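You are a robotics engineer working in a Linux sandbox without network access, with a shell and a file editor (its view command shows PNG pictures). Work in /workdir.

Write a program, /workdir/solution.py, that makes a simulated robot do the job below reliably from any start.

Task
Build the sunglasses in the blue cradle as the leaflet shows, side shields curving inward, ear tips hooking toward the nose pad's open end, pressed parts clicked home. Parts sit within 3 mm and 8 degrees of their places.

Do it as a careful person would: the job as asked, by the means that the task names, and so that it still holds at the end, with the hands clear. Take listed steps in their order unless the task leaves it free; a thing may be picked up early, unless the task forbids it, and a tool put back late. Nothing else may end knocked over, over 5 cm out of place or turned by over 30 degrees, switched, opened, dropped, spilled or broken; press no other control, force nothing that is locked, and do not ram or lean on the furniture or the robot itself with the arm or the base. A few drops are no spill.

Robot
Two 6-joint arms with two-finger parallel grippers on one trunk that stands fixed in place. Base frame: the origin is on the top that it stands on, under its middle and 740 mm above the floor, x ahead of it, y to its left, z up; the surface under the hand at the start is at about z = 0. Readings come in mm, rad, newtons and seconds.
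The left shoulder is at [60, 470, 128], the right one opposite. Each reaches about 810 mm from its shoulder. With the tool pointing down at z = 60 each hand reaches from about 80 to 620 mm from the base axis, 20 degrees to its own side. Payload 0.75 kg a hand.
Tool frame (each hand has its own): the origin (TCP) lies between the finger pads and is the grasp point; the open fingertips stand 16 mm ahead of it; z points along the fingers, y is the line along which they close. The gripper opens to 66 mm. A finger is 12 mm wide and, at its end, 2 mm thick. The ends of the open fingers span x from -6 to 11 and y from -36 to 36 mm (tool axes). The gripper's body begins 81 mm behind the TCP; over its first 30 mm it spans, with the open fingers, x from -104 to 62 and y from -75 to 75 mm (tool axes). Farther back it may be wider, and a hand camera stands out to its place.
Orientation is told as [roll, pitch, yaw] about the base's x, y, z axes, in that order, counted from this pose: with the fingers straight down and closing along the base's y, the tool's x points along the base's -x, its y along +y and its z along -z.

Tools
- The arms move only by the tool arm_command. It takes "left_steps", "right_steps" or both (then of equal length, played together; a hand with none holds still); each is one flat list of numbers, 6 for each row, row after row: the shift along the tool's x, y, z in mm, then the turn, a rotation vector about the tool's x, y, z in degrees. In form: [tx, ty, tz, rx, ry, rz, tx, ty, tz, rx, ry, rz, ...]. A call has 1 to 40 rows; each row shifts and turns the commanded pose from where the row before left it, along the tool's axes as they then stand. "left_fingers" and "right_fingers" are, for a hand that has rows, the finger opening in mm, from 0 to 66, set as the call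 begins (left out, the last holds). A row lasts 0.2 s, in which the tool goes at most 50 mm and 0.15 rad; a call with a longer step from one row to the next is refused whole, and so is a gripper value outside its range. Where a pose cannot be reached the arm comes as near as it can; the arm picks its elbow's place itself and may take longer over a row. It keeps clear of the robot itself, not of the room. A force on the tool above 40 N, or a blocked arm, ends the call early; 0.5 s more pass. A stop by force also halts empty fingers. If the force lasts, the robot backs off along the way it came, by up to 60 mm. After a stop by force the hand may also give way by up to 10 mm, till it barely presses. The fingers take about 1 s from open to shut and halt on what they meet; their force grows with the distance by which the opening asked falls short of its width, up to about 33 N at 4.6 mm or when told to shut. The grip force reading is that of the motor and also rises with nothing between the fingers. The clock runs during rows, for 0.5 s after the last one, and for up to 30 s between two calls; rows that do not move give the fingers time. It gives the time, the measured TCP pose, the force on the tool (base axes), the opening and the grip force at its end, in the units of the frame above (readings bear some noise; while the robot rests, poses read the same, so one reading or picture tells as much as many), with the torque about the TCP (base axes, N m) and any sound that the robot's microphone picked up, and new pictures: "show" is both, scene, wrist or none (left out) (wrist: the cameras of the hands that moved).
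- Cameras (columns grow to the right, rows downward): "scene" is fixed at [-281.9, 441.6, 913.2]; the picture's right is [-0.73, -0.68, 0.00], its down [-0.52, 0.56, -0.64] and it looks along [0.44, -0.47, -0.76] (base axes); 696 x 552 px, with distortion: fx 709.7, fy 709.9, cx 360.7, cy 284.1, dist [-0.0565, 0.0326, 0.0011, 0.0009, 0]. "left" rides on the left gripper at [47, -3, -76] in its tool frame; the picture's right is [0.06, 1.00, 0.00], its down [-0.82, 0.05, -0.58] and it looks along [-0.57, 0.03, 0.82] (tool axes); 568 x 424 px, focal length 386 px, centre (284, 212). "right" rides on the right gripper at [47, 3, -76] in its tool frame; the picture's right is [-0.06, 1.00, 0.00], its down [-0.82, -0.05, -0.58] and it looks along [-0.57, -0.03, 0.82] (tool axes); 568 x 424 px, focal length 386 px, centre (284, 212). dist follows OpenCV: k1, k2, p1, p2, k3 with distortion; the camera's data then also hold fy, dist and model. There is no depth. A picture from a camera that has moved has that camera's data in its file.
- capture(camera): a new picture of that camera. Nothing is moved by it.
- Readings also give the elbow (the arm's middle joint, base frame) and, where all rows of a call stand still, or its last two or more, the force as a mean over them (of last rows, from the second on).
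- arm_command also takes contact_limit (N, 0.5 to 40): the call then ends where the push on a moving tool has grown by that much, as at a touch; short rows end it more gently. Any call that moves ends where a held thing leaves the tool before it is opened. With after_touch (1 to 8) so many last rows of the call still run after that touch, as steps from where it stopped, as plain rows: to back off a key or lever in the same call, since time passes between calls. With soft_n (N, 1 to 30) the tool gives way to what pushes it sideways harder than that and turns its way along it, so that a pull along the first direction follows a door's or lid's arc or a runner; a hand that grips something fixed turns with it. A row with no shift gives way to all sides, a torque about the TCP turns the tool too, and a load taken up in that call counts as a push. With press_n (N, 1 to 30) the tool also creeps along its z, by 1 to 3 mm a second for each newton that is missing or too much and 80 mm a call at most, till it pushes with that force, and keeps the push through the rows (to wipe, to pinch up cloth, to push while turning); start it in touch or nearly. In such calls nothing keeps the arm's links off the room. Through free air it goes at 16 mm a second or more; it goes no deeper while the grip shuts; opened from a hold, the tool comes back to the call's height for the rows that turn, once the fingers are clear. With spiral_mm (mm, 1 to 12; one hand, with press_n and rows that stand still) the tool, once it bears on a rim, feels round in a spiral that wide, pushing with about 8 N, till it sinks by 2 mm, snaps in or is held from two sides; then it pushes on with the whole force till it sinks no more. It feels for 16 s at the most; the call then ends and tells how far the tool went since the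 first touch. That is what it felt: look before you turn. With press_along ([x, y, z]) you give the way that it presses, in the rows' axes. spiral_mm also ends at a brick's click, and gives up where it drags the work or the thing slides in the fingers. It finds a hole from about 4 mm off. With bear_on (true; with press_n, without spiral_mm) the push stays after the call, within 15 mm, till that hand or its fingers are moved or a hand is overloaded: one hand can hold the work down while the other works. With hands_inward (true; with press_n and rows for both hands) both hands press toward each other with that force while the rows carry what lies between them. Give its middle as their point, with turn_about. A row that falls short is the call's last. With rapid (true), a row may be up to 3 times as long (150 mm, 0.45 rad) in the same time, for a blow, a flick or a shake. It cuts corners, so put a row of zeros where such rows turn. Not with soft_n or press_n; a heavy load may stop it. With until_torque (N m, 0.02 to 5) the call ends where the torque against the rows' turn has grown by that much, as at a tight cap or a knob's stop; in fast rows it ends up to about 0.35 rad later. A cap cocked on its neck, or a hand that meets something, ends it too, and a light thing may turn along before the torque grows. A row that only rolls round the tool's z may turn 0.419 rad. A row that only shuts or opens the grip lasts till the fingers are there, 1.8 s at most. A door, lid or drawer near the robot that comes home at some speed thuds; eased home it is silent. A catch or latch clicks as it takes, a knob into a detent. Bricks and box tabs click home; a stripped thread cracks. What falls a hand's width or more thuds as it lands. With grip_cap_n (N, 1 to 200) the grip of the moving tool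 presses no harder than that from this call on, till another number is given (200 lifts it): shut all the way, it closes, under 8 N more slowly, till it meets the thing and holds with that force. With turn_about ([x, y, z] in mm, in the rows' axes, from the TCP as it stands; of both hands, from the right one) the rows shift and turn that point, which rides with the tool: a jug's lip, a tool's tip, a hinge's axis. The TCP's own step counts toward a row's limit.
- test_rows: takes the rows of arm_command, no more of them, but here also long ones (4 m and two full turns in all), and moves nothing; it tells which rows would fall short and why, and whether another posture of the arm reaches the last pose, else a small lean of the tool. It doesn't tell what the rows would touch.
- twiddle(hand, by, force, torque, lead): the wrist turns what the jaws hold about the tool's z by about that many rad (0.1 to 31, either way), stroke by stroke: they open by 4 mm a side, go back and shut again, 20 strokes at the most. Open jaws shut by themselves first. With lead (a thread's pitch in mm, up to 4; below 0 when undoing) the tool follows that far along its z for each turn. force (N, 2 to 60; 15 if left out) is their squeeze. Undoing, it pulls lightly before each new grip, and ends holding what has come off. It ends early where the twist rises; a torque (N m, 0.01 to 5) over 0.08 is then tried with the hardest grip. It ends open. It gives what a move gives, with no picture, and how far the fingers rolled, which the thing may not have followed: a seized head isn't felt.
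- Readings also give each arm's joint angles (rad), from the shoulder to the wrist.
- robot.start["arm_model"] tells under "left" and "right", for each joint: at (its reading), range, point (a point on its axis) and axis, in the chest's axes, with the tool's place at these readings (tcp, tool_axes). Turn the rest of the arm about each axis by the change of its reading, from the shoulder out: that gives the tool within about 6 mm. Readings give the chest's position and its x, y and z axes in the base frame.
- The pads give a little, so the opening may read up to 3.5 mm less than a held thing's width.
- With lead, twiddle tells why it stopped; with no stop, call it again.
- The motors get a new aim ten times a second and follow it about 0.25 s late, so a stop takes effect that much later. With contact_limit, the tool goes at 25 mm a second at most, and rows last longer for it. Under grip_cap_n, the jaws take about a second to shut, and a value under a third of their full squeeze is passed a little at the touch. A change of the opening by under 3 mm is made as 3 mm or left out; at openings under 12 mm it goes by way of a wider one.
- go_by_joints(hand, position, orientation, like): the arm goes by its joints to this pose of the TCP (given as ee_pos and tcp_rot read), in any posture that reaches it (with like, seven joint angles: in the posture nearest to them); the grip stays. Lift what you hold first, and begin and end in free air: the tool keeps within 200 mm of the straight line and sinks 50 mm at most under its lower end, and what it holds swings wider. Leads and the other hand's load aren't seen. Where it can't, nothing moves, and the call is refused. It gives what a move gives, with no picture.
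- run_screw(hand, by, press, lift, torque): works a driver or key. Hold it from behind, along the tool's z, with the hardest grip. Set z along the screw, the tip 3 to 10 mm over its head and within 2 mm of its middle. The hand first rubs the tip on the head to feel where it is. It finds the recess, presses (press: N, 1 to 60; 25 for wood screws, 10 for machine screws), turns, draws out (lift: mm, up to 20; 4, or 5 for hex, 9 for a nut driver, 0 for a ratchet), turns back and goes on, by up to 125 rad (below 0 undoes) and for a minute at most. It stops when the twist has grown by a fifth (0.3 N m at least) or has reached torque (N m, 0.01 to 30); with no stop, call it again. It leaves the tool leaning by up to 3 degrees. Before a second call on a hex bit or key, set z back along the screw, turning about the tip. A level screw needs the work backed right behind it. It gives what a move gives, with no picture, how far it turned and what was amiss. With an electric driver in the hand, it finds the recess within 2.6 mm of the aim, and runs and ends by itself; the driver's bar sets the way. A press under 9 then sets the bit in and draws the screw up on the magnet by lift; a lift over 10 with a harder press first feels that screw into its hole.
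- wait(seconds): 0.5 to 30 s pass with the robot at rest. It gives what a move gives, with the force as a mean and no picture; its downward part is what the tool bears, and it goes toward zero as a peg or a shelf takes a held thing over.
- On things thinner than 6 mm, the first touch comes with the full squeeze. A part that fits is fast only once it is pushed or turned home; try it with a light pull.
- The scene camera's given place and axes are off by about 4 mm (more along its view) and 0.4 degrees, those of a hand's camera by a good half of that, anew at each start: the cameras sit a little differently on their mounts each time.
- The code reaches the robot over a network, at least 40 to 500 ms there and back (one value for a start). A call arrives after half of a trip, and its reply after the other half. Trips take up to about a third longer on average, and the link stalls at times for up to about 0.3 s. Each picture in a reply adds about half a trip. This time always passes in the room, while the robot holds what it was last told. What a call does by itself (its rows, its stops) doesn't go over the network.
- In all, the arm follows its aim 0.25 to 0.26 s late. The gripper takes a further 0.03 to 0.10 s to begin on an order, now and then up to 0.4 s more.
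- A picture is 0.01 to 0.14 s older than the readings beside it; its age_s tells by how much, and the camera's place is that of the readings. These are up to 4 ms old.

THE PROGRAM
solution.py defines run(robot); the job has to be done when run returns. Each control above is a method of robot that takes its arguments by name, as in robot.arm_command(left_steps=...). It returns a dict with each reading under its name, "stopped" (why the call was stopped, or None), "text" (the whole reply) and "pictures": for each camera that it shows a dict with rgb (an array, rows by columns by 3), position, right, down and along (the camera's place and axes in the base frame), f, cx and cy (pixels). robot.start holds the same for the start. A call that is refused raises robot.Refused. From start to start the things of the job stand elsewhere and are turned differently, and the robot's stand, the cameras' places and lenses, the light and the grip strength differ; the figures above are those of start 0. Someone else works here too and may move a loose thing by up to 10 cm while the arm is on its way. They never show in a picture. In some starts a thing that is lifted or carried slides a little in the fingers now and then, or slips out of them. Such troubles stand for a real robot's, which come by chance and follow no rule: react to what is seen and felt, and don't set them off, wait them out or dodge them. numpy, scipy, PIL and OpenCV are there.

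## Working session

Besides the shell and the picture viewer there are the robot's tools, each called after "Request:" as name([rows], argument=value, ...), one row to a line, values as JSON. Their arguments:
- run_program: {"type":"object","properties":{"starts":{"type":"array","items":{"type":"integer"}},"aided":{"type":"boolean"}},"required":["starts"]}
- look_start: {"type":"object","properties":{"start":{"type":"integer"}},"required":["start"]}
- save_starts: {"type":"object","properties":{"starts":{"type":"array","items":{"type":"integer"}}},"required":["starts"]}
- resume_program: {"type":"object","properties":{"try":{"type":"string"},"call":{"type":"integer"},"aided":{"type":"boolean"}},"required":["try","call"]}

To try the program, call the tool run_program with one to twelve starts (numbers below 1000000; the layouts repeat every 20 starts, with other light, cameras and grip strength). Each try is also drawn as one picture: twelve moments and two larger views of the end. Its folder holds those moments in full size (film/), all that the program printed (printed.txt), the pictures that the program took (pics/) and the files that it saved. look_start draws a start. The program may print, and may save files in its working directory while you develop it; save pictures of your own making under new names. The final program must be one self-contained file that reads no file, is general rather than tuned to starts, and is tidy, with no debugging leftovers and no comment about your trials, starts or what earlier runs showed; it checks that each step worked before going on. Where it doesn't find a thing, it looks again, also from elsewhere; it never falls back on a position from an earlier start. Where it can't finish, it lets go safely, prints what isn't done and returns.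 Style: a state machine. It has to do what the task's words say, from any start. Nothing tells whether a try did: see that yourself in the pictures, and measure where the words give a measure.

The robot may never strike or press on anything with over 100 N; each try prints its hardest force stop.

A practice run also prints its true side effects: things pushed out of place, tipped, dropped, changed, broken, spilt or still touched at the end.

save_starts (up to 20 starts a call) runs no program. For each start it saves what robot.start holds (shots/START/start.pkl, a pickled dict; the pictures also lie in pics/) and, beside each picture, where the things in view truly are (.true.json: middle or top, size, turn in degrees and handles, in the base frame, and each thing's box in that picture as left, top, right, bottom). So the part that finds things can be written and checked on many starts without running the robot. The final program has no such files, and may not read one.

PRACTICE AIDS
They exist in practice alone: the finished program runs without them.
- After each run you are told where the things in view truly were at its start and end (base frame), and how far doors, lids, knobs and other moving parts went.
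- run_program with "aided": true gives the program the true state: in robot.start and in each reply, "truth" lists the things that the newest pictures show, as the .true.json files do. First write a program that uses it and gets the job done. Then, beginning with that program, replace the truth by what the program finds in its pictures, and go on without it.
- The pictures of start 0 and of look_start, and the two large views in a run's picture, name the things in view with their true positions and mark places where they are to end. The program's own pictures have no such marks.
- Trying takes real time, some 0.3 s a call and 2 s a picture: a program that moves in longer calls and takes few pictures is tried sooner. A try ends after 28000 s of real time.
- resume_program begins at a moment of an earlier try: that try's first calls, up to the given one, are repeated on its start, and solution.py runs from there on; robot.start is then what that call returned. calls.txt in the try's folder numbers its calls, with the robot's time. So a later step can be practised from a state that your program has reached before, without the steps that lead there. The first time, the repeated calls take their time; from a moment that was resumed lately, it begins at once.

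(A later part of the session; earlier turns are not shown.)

Request:
run_program(starts=[320,321,322,323,324,325,326,327,328,329,330,331])

```text
start 320: the program ran to its end; ended at 811 s after 673 calls; force stops 0; side effects: none; picture: runs/058_start320/film.png
truly, at the start (base frame, mm): black side shield middle [132.0, 35.0, 20.0], turned 50.0 degrees; black side shield middle [261.0, 64.0, 20.0], turned 46.0 degrees; brown lens middle [120.0, 100.0, 23.0], turned -90.0 degrees; red temple arm middle [230.0, -163.0, 59.0], turned -90.0 degrees; yellow ear tip middle [222.0, 175.0, 39.0], turned -90.0 degrees; brown lens middle [120.0, -160.0, 23.0], turned -90.0 degrees; blue temple arm middle [230.0, 107.0, 59.0], turned -90.0 degrees; green ear tip middle [222.0, -235.0, 39.0], turned -90.0 degrees; orange nose pad middle [265.0, 193.0, 14.0], turned -91.0 degrees; sunglasses leaflet middle [514.0, -70.0, 133.0], turned -79.0 degrees
truly, at the end (base frame, mm): black side shield middle [200.0, -91.0, 41.0], turned -90.0 degrees; black side shield middle [198.0, 34.0, 41.0], turned 91.0 degrees; brown lens middle [194.0, 5.0, 23.0], turned -89.0 degrees; red temple arm middle [198.0, 37.0, 71.0], turned -90.0 degrees; yellow ear tip middle [190.0, 37.0, 130.0], turned -90.0 degrees; brown lens middle [195.0, -63.0, 23.0], turned -89.0 degrees; blue temple arm middle [199.0, -95.0, 71.0], turned -90.0 degrees; green ear tip middle [191.0, -95.0, 130.0], turned -91.0 degrees; orange nose pad middle [193.0, -29.0, 30.0], turned -89.0 degrees; white frame front middle [195.0, -29.0, 24.0], turned -89.0 degrees; sunglasses leaflet middle [514.0, -70.0, 133.0], turned -79.0 degrees; sunglasses board middle [174.0, -29.0, 17.0],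 turned -90.0 degrees
The sunglasses are built.

start 321: the program ran to its end; ended at 818 s after 691 calls; force stops 0; side effects: none; picture: runs/058_start321/film.png
truly, at the start (base frame, mm): black side shield middle [263.0, -40.0, 20.0], turned 22.0 degrees; black side shield middle [103.0, -93.0, 20.0], turned 42.0 degrees; brown lens middle [120.0, 100.0, 23.0], turned -90.0 degrees; red temple arm middle [230.0, -163.0, 59.0], turned -90.0 degrees; yellow ear tip middle [222.0, 175.0, 39.0], turned -90.0 degrees; brown lens middle [120.0, -160.0, 23.0], turned -90.0 degrees; blue temple arm middle [230.0, 107.0, 59.0], turned -90.0 degrees; green ear tip middle [222.0, -235.0, 39.0], turned -90.0 degrees; orange nose pad middle [75.0, 155.0, 14.0], turned -133.0 degrees; white frame front middle [195.0, -30.0, 24.0], turned -90.0 degrees; sunglasses board middle [175.0, -30.0, 17.0], turned -90.0 degrees; sunglasses leaflet middle [474.0, -151.0, 133.0], turned -106.0 degrees
truly, at the end (base frame, mm): black side shield middle [197.0, 34.0, 41.0], turned 90.0 degrees; black side shield middle [199.0, -91.0, 41.0], turned -89.0 degrees; brown lens middle [194.0, 5.0, 23.0], turned -89.0 degrees; red temple arm middle [198.0, 37.0, 71.0], turned -88.0 degrees; yellow ear tip middle [189.0, 37.0, 130.0], turned -89.0 degrees; brown lens middle [195.0, -63.0, 23.0], turned -89.0 degrees; blue temple arm middle [200.0, -95.0, 71.0], turned -89.0 degrees; green ear tip middle [191.0, -95.0, 130.0], turned -90.0 degrees; orange nose pad middle [193.0, -29.0, 30.0], turned -92.0 degrees; sunglasses leaflet middle [474.0, -151.0, 133.0], turned -106.0 degrees; white frame front middle [195.0, -29.0, 24.0], turned -89.0 degrees; sunglasses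 board middle [175.0, -30.0, 17.0], turned -90.0 degrees
The sunglasses are built.

start 322: the program ran to its end; ended at 864 s after 700 calls; force stops 0; side effects: none; picture: runs/058_start322/film.png
truly, at the start (base frame, mm): black side shield middle [90.0, 270.0, 20.0], turned -45.0 degrees; black side shield middle [301.0, -198.0, 7.0], turned -34.0 degrees; brown lens middle [120.0, 200.0, 23.0], turned -90.0 degrees; red temple arm middle [230.0, -63.0, 59.0], turned -90.0 degrees; yellow ear tip middle [222.0, 275.0, 39.0], turned -90.0 degrees; brown lens middle [120.0, -60.0, 23.0], turned -90.0 degrees; blue temple arm middle [230.0, 207.0, 59.0], turned -90.0 degrees; green ear tip middle [222.0, -135.0, 39.0], turned -90.0 degrees; orange nose pad middle [127.0, -159.0, 14.0], turned 20.0 degrees; sunglasses leaflet middle [421.0, 122.0, 133.0], turned -91.0 degrees; white frame front middle [195.0, 70.0, 24.0], turned -90.0 degrees; sunglasses board middle [175.0, 70.0, 17.0], turned -90.0 degrees
truly, at the end (base frame, mm): black side shield middle [199.0, 133.0, 41.0], turned 90.0 degrees; black side shield middle [199.0, 8.0, 41.0], turned -91.0 degrees; brown lens middle [195.0, 105.0, 23.0], turned -90.0 degrees; red temple arm middle [199.0, 137.0, 71.0], turned -89.0 degrees; yellow ear tip middle [191.0, 137.0, 130.0], turned -87.0 degrees; brown lens middle [195.0, 37.0, 23.0], turned -89.0 degrees; blue temple arm middle [199.0, 5.0, 71.0], turned -91.0 degrees; green ear tip middle [190.0, 5.0, 130.0], turned -90.0 degrees; orange nose pad middle [194.0, 71.0, 30.0], turned -89.0 degrees; sunglasses leaflet middle [421.0, 122.0, 133.0], turned -91.0 degrees; white frame front middle [195.0, 71.0, 24.0],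 turned -90.0 degrees; sunglasses board middle [175.0, 70.0, 17.0], turned -90.0 degrees
The sunglasses are built.

start 323: the program ran to its end; ended at 856 s after 653 calls; force stops 0; side effects: none; picture: runs/058_start323/film.png
truly, at the start (base frame, mm): black side shield middle [218.0, 212.0, 20.0], turned 101.0 degrees; black side shield middle [197.0, -152.0, 20.0], turned 14.0 degrees; brown lens middle [120.0, 100.0, 23.0], turned -90.0 degrees; red temple arm middle [230.0, -163.0, 59.0], turned -90.0 degrees; yellow ear tip middle [222.0, 175.0, 39.0], turned -90.0 degrees; brown lens middle [120.0, -160.0, 23.0], turned -90.0 degrees; blue temple arm middle [230.0, 107.0, 59.0], turned -90.0 degrees; green ear tip middle [222.0, -235.0, 39.0], turned -90.0 degrees; orange nose pad middle [281.0, 91.0, 12.0], turned 101.0 degrees; sunglasses leaflet middle [476.0, 63.0, 133.0], turned -75.0 degrees
truly, at the end (base frame, mm): black side shield middle [199.0, 33.0, 41.0], turned 90.0 degrees; black side shield middle [199.0, -93.0, 41.0], turned -89.0 degrees; brown lens middle [195.0, 4.0, 23.0], turned -90.0 degrees; red temple arm middle [199.0, 36.0, 71.0], turned -91.0 degrees; yellow ear tip middle [191.0, 36.0, 130.0], turned -90.0 degrees; brown lens middle [195.0, -64.0, 23.0], turned -90.0 degrees; blue temple arm middle [199.0, -96.0, 71.0], turned -89.0 degrees; green ear tip middle [191.0, -96.0, 130.0], turned -92.0 degrees; orange nose pad middle [194.0, -30.0, 30.0], turned -91.0 degrees; sunglasses leaflet middle [476.0, 63.0, 133.0], turned -75.0 degrees; white frame front middle [195.0, -30.0, 24.0], turned -90.0 degrees; sunglasses board middle [175.0, -30.0, 17.0], turned -90.0 degrees
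The sunglasses are built.

start 324: the program ran to its end; ended at 870 s after 682 calls; force stops 1, the hardest at 40 N; side effects: none; picture: runs/058_start324/film.png
truly, at the start (base frame, mm): black side shield middle [260.0, 68.0, 20.0], turned -113.0 degrees; black side shield middle [271.0, -106.0, 20.0], turned -52.0 degrees; brown lens middle [120.0, 100.0, 23.0], turned -90.0 degrees; red temple arm middle [230.0, -163.0, 59.0], turned -90.0 degrees; yellow ear tip middle [222.0, 175.0, 39.0], turned -90.0 degrees; brown lens middle [120.0, -160.0, 23.0], turned -90.0 degrees; blue temple arm middle [230.0, 107.0, 59.0], turned -90.0 degrees; green ear tip middle [222.0, -235.0, 39.0], turned -90.0 degrees; orange nose pad middle [88.0, -110.0, 14.0], turned -92.0 degrees; sunglasses leaflet middle [498.0, 20.0, 133.0], turned -103.0 degrees; white frame front middle [195.0, -30.0, 24.0], turned -90.0 degrees; sunglasses board middle [175.0, -30.0, 17.0], turned -90.0 degrees
truly, at the end (base frame, mm): black side shield middle [198.0, 34.0, 41.0], turned 91.0 degrees; black side shield middle [200.0, -91.0, 41.0], turned -89.0 degrees; brown lens middle [194.0, 5.0, 23.0], turned -90.0 degrees; red temple arm middle [198.0, 37.0, 71.0], turned -89.0 degrees; yellow ear tip middle [190.0, 37.0, 130.0], turned -89.0 degrees; brown lens middle [195.0, -63.0, 23.0], turned -89.0 degrees; blue temple arm middle [200.0, -95.0, 71.0], turned -90.0 degrees; green ear tip middle [192.0, -95.0, 130.0], turned -90.0 degrees; orange nose pad middle [194.0, -29.0, 30.0], turned -89.0 degrees; white frame front middle [195.0, -29.0, 24.0], turned -89.0 degrees; sunglasses board middle [175.0, -29.0, 17.0], turned -90.0 degrees
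The sunglasses are built.

start 325: the program ran to its end; ended at 1201 s after 739 calls; force stops 0; side effects: none; picture: runs/058_start325/film.png
truly, at the start (base frame, mm): black side shield middle [263.0, 220.0, 20.0], turned -82.0 degrees; black side shield middle [107.0, -271.0, 20.0], turned -161.0 degrees; brown lens middle [120.0, 100.0, 23.0], turned -90.0 degrees; red temple arm middle [230.0, -163.0, 59.0], turned -90.0 degrees; yellow ear tip middle [222.0, 175.0, 39.0], turned -90.0 degrees; brown lens middle [120.0, -160.0, 23.0], turned -90.0 degrees; blue temple arm middle [230.0, 107.0, 59.0], turned -90.0 degrees; green ear tip middle [222.0, -235.0, 39.0], turned -90.0 degrees; orange nose pad middle [199.0, -179.0, 14.0], turned 2.0 degrees; sunglasses leaflet middle [482.0, -20.0, 133.0], turned -99.0 degrees; white frame front middle [195.0, -30.0, 24.0], turned -90.0 degrees; sunglasses board middle [175.0, -30.0, 17.0], turned -90.0 degrees
truly, at the end (base frame, mm): black side shield middle [199.0, 34.0, 41.0], turned 91.0 degrees; black side shield middle [200.0, -92.0, 41.0], turned -91.0 degrees; brown lens middle [195.0, 5.0, 23.0], turned -90.0 degrees; red temple arm middle [199.0, 37.0, 71.0], turned -90.0 degrees; yellow ear tip middle [191.0, 37.0, 130.0], turned -90.0 degrees; brown lens middle [196.0, -63.0, 23.0], turned -90.0 degrees; blue temple arm middle [200.0, -96.0, 71.0], turned -90.0 degrees; green ear tip middle [191.0, -95.0, 130.0], turned -92.0 degrees; orange nose pad middle [194.0, -29.0, 30.0], turned -90.0 degrees; white frame front middle [195.0, -29.0, 24.0], turned -90.0 degrees; sunglasses board middle [175.0, -30.0, 17.0], turned -90.0 degrees
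The sunglasses are built.

start 326: the program ran to its end; ended at 1126 s after 842 calls; force stops 0; side effects: none; picture: runs/058_start326/film.png
truly, at the start (base frame, mm): black side shield middle [55.0, 249.0, 9.0], turned -50.0 degrees; black side shield middle [69.0, -261.0, 9.0], turned -117.0 degrees; brown lens middle [120.0, 150.0, 23.0], turned -90.0 degrees; red temple arm middle [230.0, -113.0, 59.0], turned -90.0 degrees; yellow ear tip middle [222.0, 225.0, 39.0], turned -90.0 degrees; brown lens middle [120.0, -110.0, 23.0], turned -90.0 degrees; blue temple arm middle [230.0, 157.0, 59.0], turned -90.0 degrees; green ear tip middle [222.0, -185.0, 39.0], turned -90.0 degrees; orange nose pad middle [278.0, 179.0, 13.0], turned 103.0 degrees; white frame front middle [195.0, 20.0, 24.0], turned -90.0 degrees
truly, at the end (base frame, mm): black side shield middle [199.0, 82.0, 41.0], turned 90.0 degrees; black side shield middle [199.0, -44.0, 41.0], turned -90.0 degrees; brown lens middle [195.0, 54.0, 23.0], turned -90.0 degrees; red temple arm middle [199.0, 86.0, 71.0], turned -90.0 degrees; yellow ear tip middle [191.0, 86.0, 130.0], turned -90.0 degrees; brown lens middle [195.0, -14.0, 23.0], turned -90.0 degrees; blue temple arm middle [199.0, -47.0, 71.0], turned -90.0 degrees; green ear tip middle [191.0, -47.0, 130.0], turned -91.0 degrees; orange nose pad middle [193.0, 20.0, 30.0], turned -90.0 degrees; white frame front middle [195.0, 20.0, 24.0], turned -90.0 degrees; sunglasses leaflet middle [461.0, -22.0, 133.0], turned -81.0 degrees; sunglasses board middle [174.0, 19.0, 17.0], turned -90.0 degrees
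The sunglasses are built.

start 327: the program ran to its end; ended at 794 s after 658 calls; force stops 0; side effects: none; picture: runs/058_start327/film.png
truly, at the start (base frame, mm): black side shield middle [153.0, 273.0, 20.0], turned 100.0 degrees; black side shield middle [152.0, -155.0, 20.0], turned 54.0 degrees; brown lens middle [120.0, 200.0, 23.0], turned -90.0 degrees; red temple arm middle [230.0, -63.0, 59.0], turned -90.0 degrees; yellow ear tip middle [222.0, 275.0, 39.0], turned -90.0 degrees; brown lens middle [120.0, -60.0, 23.0], turned -90.0 degrees; blue temple arm middle [230.0, 207.0, 59.0], turned -90.0 degrees; green ear tip middle [222.0, -135.0, 39.0], turned -90.0 degrees; orange nose pad middle [69.0, 293.0, 12.0], turned 78.0 degrees; sunglasses leaflet middle [464.0, -54.0, 133.0], turned -105.0 degrees
truly, at the end (base frame, mm): black side shield middle [197.0, 133.0, 41.0], turned 91.0 degrees; black side shield middle [198.0, 8.0, 41.0], turned -90.0 degrees; brown lens middle [193.0, 104.0, 23.0], turned -90.0 degrees; red temple arm middle [197.0, 136.0, 71.0], turned -90.0 degrees; yellow ear tip middle [188.0, 136.0, 130.0], turned -89.0 degrees; brown lens middle [194.0, 36.0, 23.0], turned -89.0 degrees; blue temple arm middle [199.0, 4.0, 71.0], turned -92.0 degrees; green ear tip middle [190.0, 4.0, 130.0], turned -90.0 degrees; orange nose pad middle [192.0, 70.0, 30.0], turned -88.0 degrees; white frame front middle [194.0, 70.0, 24.0], turned -89.0 degrees; sunglasses board middle [174.0, 70.0, 17.0], turned -90.0 degrees; sunglasses leaflet middle [464.0, -54.0, 133.0], turned -105.0 degrees
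The sunglasses are built.

start 328: the program ran to its end; ended at 995 s after 777 calls; force stops 0; side effects: none; picture: runs/058_start328/film.png
truly, at the start (base frame, mm): black side shield middle [80.0, 178.0, 20.0], turned -37.0 degrees; black side shield middle [187.0, 77.0, 20.0], turned -86.0 degrees; brown lens middle [120.0, 100.0, 23.0], turned -90.0 degrees; red temple arm middle [230.0, -163.0, 59.0], turned -90.0 degrees; yellow ear tip middle [222.0, 175.0, 39.0], turned -90.0 degrees; brown lens middle [120.0, -160.0, 23.0], turned -90.0 degrees; blue temple arm middle [230.0, 107.0, 59.0], turned -90.0 degrees; green ear tip middle [222.0, -235.0, 39.0], turned -90.0 degrees; orange nose pad middle [224.0, 231.0, 9.0], turned -14.0 degrees; sunglasses leaflet middle [421.0, -113.0, 133.0], turned -84.0 degrees
truly, at the end (base frame, mm): black side shield middle [200.0, 32.0, 41.0], turned 90.0 degrees; black side shield middle [199.0, -94.0, 41.0], turned -92.0 degrees; brown lens middle [195.0, 3.0, 23.0], turned -89.0 degrees; red temple arm middle [200.0, 36.0, 71.0], turned -91.0 degrees; yellow ear tip middle [191.0, 35.0, 130.0], turned -88.0 degrees; brown lens middle [195.0, -65.0, 23.0], turned -93.0 degrees; blue temple arm middle [199.0, -97.0, 71.0], turned -89.0 degrees; green ear tip middle [191.0, -97.0, 130.0], turned -91.0 degrees; orange nose pad middle [194.0, -31.0, 30.0], turned -91.0 degrees; sunglasses leaflet middle [421.0, -113.0, 133.0], turned -84.0 degrees; white frame front middle [195.0, -31.0, 24.0], turned -90.0 degrees; sunglasses board middle [175.0, -30.0, 17.0], turned -90.0 degrees
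The sunglasses are built.

start 329: the program ran to its end; ended at 1116 s after 712 calls; force stops 0; side effects: none; picture: runs/058_start329/film.png
truly, at the start (base frame, mm): black side shield middle [299.0, -29.0, 9.0], turned 36.0 degrees; black side shield middle [287.0, -133.0, 17.0], turned -148.0 degrees; brown lens middle [120.0, 100.0, 23.0], turned -90.0 degrees; red temple arm middle [230.0, -163.0, 59.0], turned -90.0 degrees; yellow ear tip middle [222.0, 175.0, 39.0], turned -90.0 degrees; brown lens middle [120.0, -160.0, 23.0], turned -90.0 degrees; blue temple arm middle [230.0, 107.0, 59.0], turned -90.0 degrees; green ear tip middle [222.0, -235.0, 39.0], turned -90.0 degrees; orange nose pad middle [272.0, 80.0, 14.0], turned -143.0 degrees; sunglasses leaflet middle [443.0, -43.0, 133.0], turned -96.0 degrees; white frame front middle [195.0, -30.0, 24.0], turned -90.0 degrees; sunglasses board middle [175.0, -30.0, 17.0], turned -90.0 degrees
truly, at the end (base frame, mm): black side shield middle [199.0, 33.0, 41.0], turned 89.0 degrees; black side shield middle [198.0, -92.0, 41.0], turned -90.0 degrees; brown lens middle [195.0, 5.0, 23.0], turned -90.0 degrees; red temple arm middle [200.0, 37.0, 71.0], turned -91.0 degrees; yellow ear tip middle [191.0, 37.0, 130.0], turned -89.0 degrees; brown lens middle [194.0, -63.0, 23.0], turned -91.0 degrees; blue temple arm middle [198.0, -96.0, 71.0], turned -90.0 degrees; green ear tip middle [190.0, -96.0, 130.0], turned -90.0 degrees; orange nose pad middle [193.0, -29.0, 30.0], turned -89.0 degrees; sunglasses leaflet middle [443.0, -43.0, 133.0], turned -96.0 degrees; white frame front middle [195.0, -29.0, 24.0], turned -91.0 degrees; sunglasses board middle [175.0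, -30.0, 17.0], turned -90.0 degrees
The sunglasses are built.

start 330: the program ran to its end; ended at 1110 s after 768 calls; force stops 0; side effects: none; picture: runs/058_start330/film.png
truly, at the start (base frame, mm): black side shield middle [191.0, 108.0, 20.0], turned -154.0 degrees; black side shield middle [84.0, 4.0, 20.0], turned -4.0 degrees; brown lens middle [120.0, 100.0, 23.0], turned -90.0 degrees; red temple arm middle [230.0, -163.0, 59.0], turned -90.0 degrees; yellow ear tip middle [222.0, 175.0, 39.0], turned -90.0 degrees; brown lens middle [120.0, -160.0, 23.0], turned -90.0 degrees; blue temple arm middle [230.0, 107.0, 59.0], turned -90.0 degrees; green ear tip middle [222.0, -235.0, 39.0], turned -90.0 degrees; orange nose pad middle [270.0, 192.0, 14.0], turned 159.0 degrees; sunglasses leaflet middle [495.0, -135.0, 133.0], turned -111.0 degrees
truly, at the end (base frame, mm): black side shield middle [199.0, 33.0, 41.0], turned 90.0 degrees; black side shield middle [200.0, -92.0, 41.0], turned -90.0 degrees; brown lens middle [195.0, 4.0, 23.0], turned -90.0 degrees; red temple arm middle [199.0, 37.0, 71.0], turned -90.0 degrees; yellow ear tip middle [191.0, 36.0, 130.0], turned -88.0 degrees; brown lens middle [195.0, -64.0, 23.0], turned -90.0 degrees; blue temple arm middle [199.0, -96.0, 71.0], turned -90.0 degrees; green ear tip middle [191.0, -96.0, 130.0], turned -90.0 degrees; orange nose pad middle [194.0, -30.0, 30.0], turned -90.0 degrees; sunglasses leaflet middle [495.0, -135.0, 133.0], turned -111.0 degrees; white frame front middle [195.0, -30.0, 24.0], turned -90.0 degrees; sunglasses board middle [175.0, -30.0, 17.0], turned -90.0 degrees
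The sunglasses are built.

start 331: the program ran to its end; ended at 888 s after 729 calls; force stops 0; side effects: none; picture: runs/058_start331/film.png
truly, at the start (base frame, mm): black side shield middle [197.0, 123.0, 20.0], turned 172.0 degrees; black side shield middle [190.0, -169.0, 20.0], turned 173.0 degrees; brown lens middle [120.0, 100.0, 23.0], turned -90.0 degrees; red temple arm middle [230.0, -163.0, 59.0], turned -90.0 degrees; yellow ear tip middle [222.0, 175.0, 39.0], turned -90.0 degrees; brown lens middle [120.0, -160.0, 23.0], turned -90.0 degrees; blue temple arm middle [230.0, 107.0, 59.0], turned -90.0 degrees; green ear tip middle [222.0, -235.0, 39.0], turned -90.0 degrees; orange nose pad middle [253.0, 56.0, 14.0], turned -35.0 degrees; sunglasses leaflet middle [463.0, -136.0, 133.0], turned -94.0 degrees
truly, at the end (base frame, mm): black side shield middle [199.0, 32.0, 41.0], turned 90.0 degrees; black side shield middle [200.0, -94.0, 41.0], turned -90.0 degrees; brown lens middle [195.0, 3.0, 23.0], turned -90.0 degrees; red temple arm middle [199.0, 35.0, 71.0], turned -90.0 degrees; yellow ear tip middle [191.0, 35.0, 130.0], turned -90.0 degrees; brown lens middle [195.0, -65.0, 23.0], turned -89.0 degrees; blue temple arm middle [200.0, -97.0, 71.0], turned -89.0 degrees; green ear tip middle [191.0, -97.0, 130.0], turned -91.0 degrees; orange nose pad middle [194.0, -31.0, 30.0], turned -91.0 degrees; sunglasses leaflet middle [463.0, -136.0, 133.0], turned -94.0 degrees; white frame front middle [195.0, -31.0, 24.0], turned -90.0 degrees; sunglasses board middle [175.0, -30.0, 17.0], turned -90.0 degrees
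green ear tip: there is no clear way for the hand
The sunglasses are built.
```

```bash
cd /workdir && cmp solution.py /tmp/final_058.py && echo same && wc -l solution.py && python3 -m py_compile solution.py && echo ok; ls runs | tail -14; ls runs/058_start324 runs/058_start331; echo; cat runs/058_start324/printed.txt; echo ---; cat runs/058_start331/printed.txt; grep -n -i "force\|stop" runs/058_start324/calls.txt | head -20
```

```text
same
2347 solution.py
ok
057_start317
057_start319
058_start320
058_start321
058_start322
058_start323
058_start324
058_start325
058_start326
058_start327
058_start328
058_start329
058_start330
058_start331
runs/058_start324:
calls.txt
film
film.png
pics
printed.txt
solution.py

runs/058_start331:
calls.txt
film
film.png
pics
printed.txt
solution.py

The sunglasses are built.
---
green ear tip: there is no clear way for the hand
The sunglasses are built.
```

```bash
cd /workdir && grep -n "open(\|pickle\|np.load\|imread\|imwrite\|truth\|\.save(" solution.py; head -40 solution.py; tail -60 solution.py
```

```text
"""Builds the sunglasses in the blue cradle.

Every thing is a small set of convex solids. The hand cameras track the edges of these
solids, which calibrates the arms and locates board, frame and parts. A state machine
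then takes each part of the leaflet through find, pick, carry, fit and check.
Lengths are in mm and angles in rad; poses are 4 x 4 matrices.
"""
import contextlib
import functools
import itertools
from dataclasses import dataclass

import cv2
import numpy as np
from scipy.spatial import ConvexHull

X, Y, Z = np.eye(3)
IDENTITY = np.eye(4)
DEG = np.pi / 180


# ---------------------------------------------------------------- poses

def pose(rotation=None, position=(0, 0, 0)):
    m = np.eye(4)
    m[:3, 3] = position
    if rotation is not None:
        m[:3, :3] = rotation
    return m


def shift(*position):
    return pose(position=np.ravel(position))


def turn(vector):
    return cv2.Rodrigues(np.asarray(vector, float))[0]


def turn_vector(rotation):
    def put_aside(self):
        """Puts the held part gently on a free spot of the mat, as it is."""
        world, part, arm = self.world, self.part, self.arm
        shape, placed, grasp = part.kind.shape, part.placed, Grasp(self.plan.grasp.pinch, inverse(part.local))
        plans = []
        for room, spot in world.free_spots(part):
            target = shift(*(spot - apply(placed, shape.middle))[:2], spot[2] - bottom(shape, placed)) @ placed
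            plans.append(Plan(arm, grasp, target, world.strain(arm, target @ grasp.hand) + 60 / room))
        plan = world.cheapest(part, None, plans)
        if not plan:
            raise Trouble('there is no room to put it down')
        self.plan = plan
        self.hover()
        self.sink(0, stride=6)
        self.let_go(world.board, plan.target)
        return self.review

    def inspect(self):
        """Looks at the whole work from several sides, till each part has been seen in its place."""
        world, unseen = self.world, self.world.parts
        for arm in self.circle(apply(world.frame(), 60 * Z), 6):
            picture = world.look(arm)
            unseen = [part for part in unseen if not self.shows_in_place(picture, part)]
            if not unseen:
                break
        if self.to_be_nudged():
            return self.nudge
        for part in unseen:
            part.done = False
        return self.finish

    def finish(self):
        """Puts down what is still held and takes the hands away."""
        if self.holder():
            self.put_aside()
        self.world.park(self.world.arms)


def in_view(arm, point):
    """Whether a point is well inside the picture of a hand's camera."""
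    return angle(apply(inverse(arm.tool() @ MOUNTS[arm.side]), point), Z) < 24 * DEG


def top_of(shape, placed):
    """A point on top of a shape, near its centre of gravity."""
    above = pose(TOOL_DOWN, apply(placed, shape.weight) + 500 * Z)
    centre = min(apply(inverse(above) @ placed, shape.centres), key=lambda centre: size(centre[:2]))
    ray = centre / centre[2]
    return apply(above, ray * cast(seen_from(above, [(shape, placed)]), ray[None])[0])


def between_pads(local, pinch):
    """A part's pose in the tool once the fingers have squared and centred it."""
    axis, middle = local[:3, :3] @ pinch.axis, apply(local, pinch.middle)
    squared = turned_about(middle, turn_vector(turn_between(axis, np.sign(axis[1]) * Y))) @ local
    return shift(0, -middle[1], 0) @ squared


def run(robot):
    Job(robot).run()
```

View /workdir/runs/058_start324/film.png

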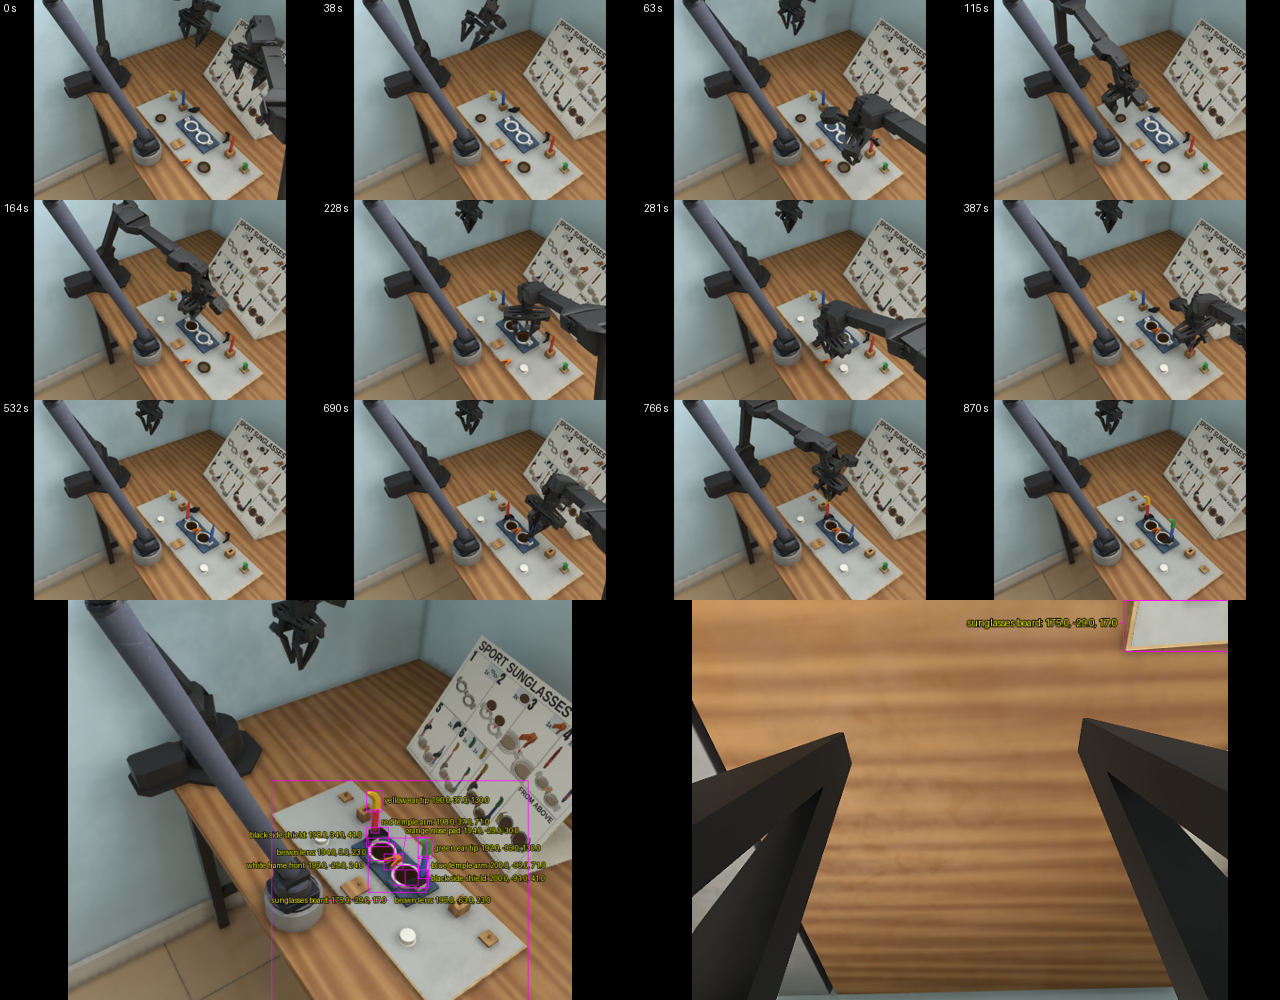

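View /workdir/runs/058_start331/film.png

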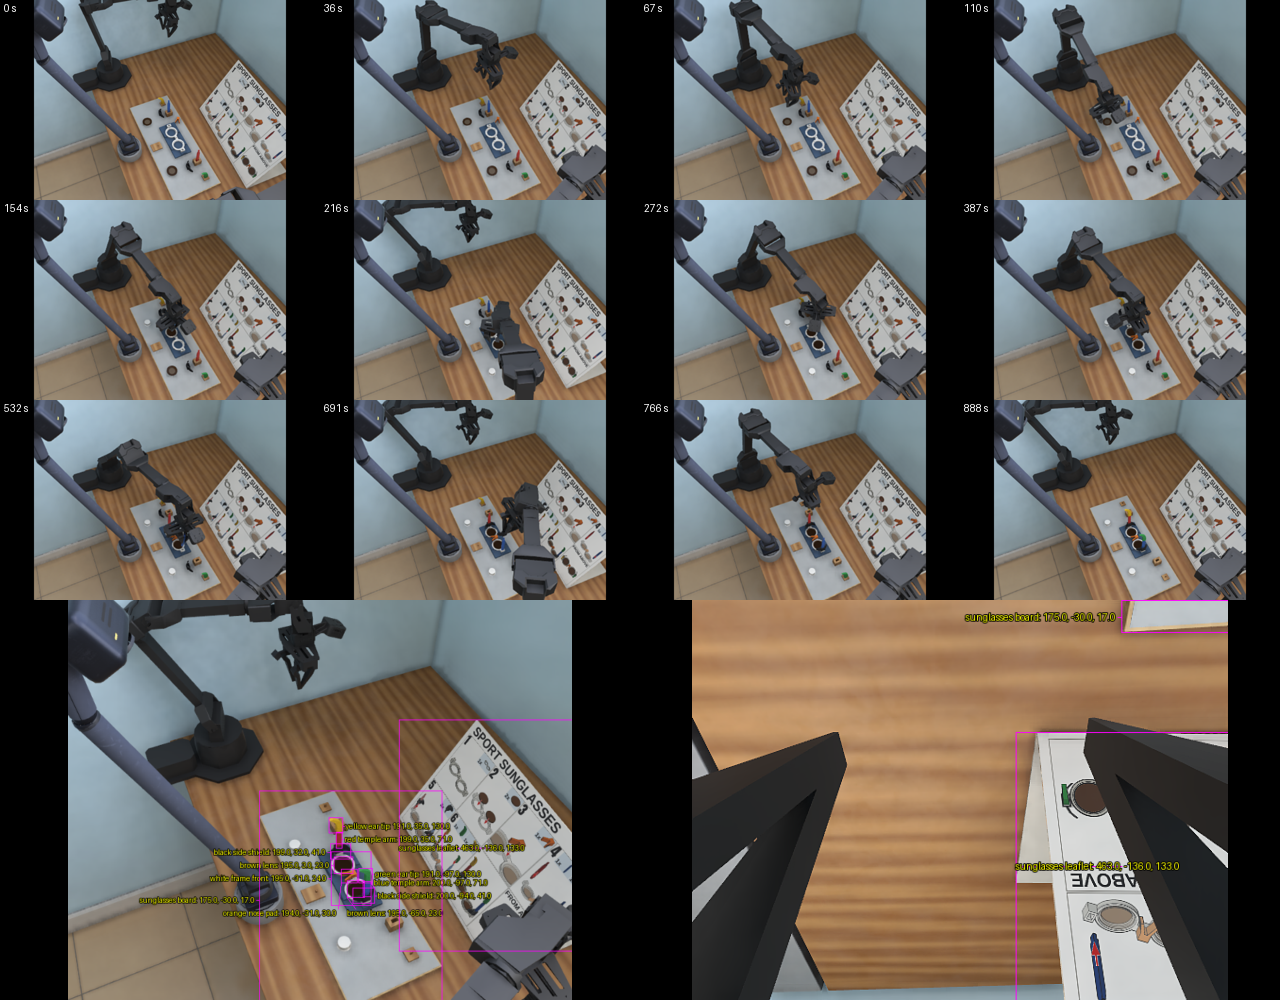

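```bash
cd /workdir && wc -l runs/058_start324/calls.txt runs/058_start331/calls.txt; head -5 runs/058_start324/calls.txt; cut -c1-200 runs/058_start324/calls.txt | awk '{$1="";$2="";print}' | sed 's/[0-9.]//g' | sort | uniq -c | sort -rn | head
```

```text
  682 runs/058_start324/calls.txt
  729 runs/058_start331/calls.txt
 1411 total
1 3.5 s arm_command
2 5.7 s arm_command
3 7.0 s arm_command
4 10.1 s arm_command
5 11.0 s go_by_joints
    655   s arm_command
     24   s test_rows
      3   s go_by_joints
```

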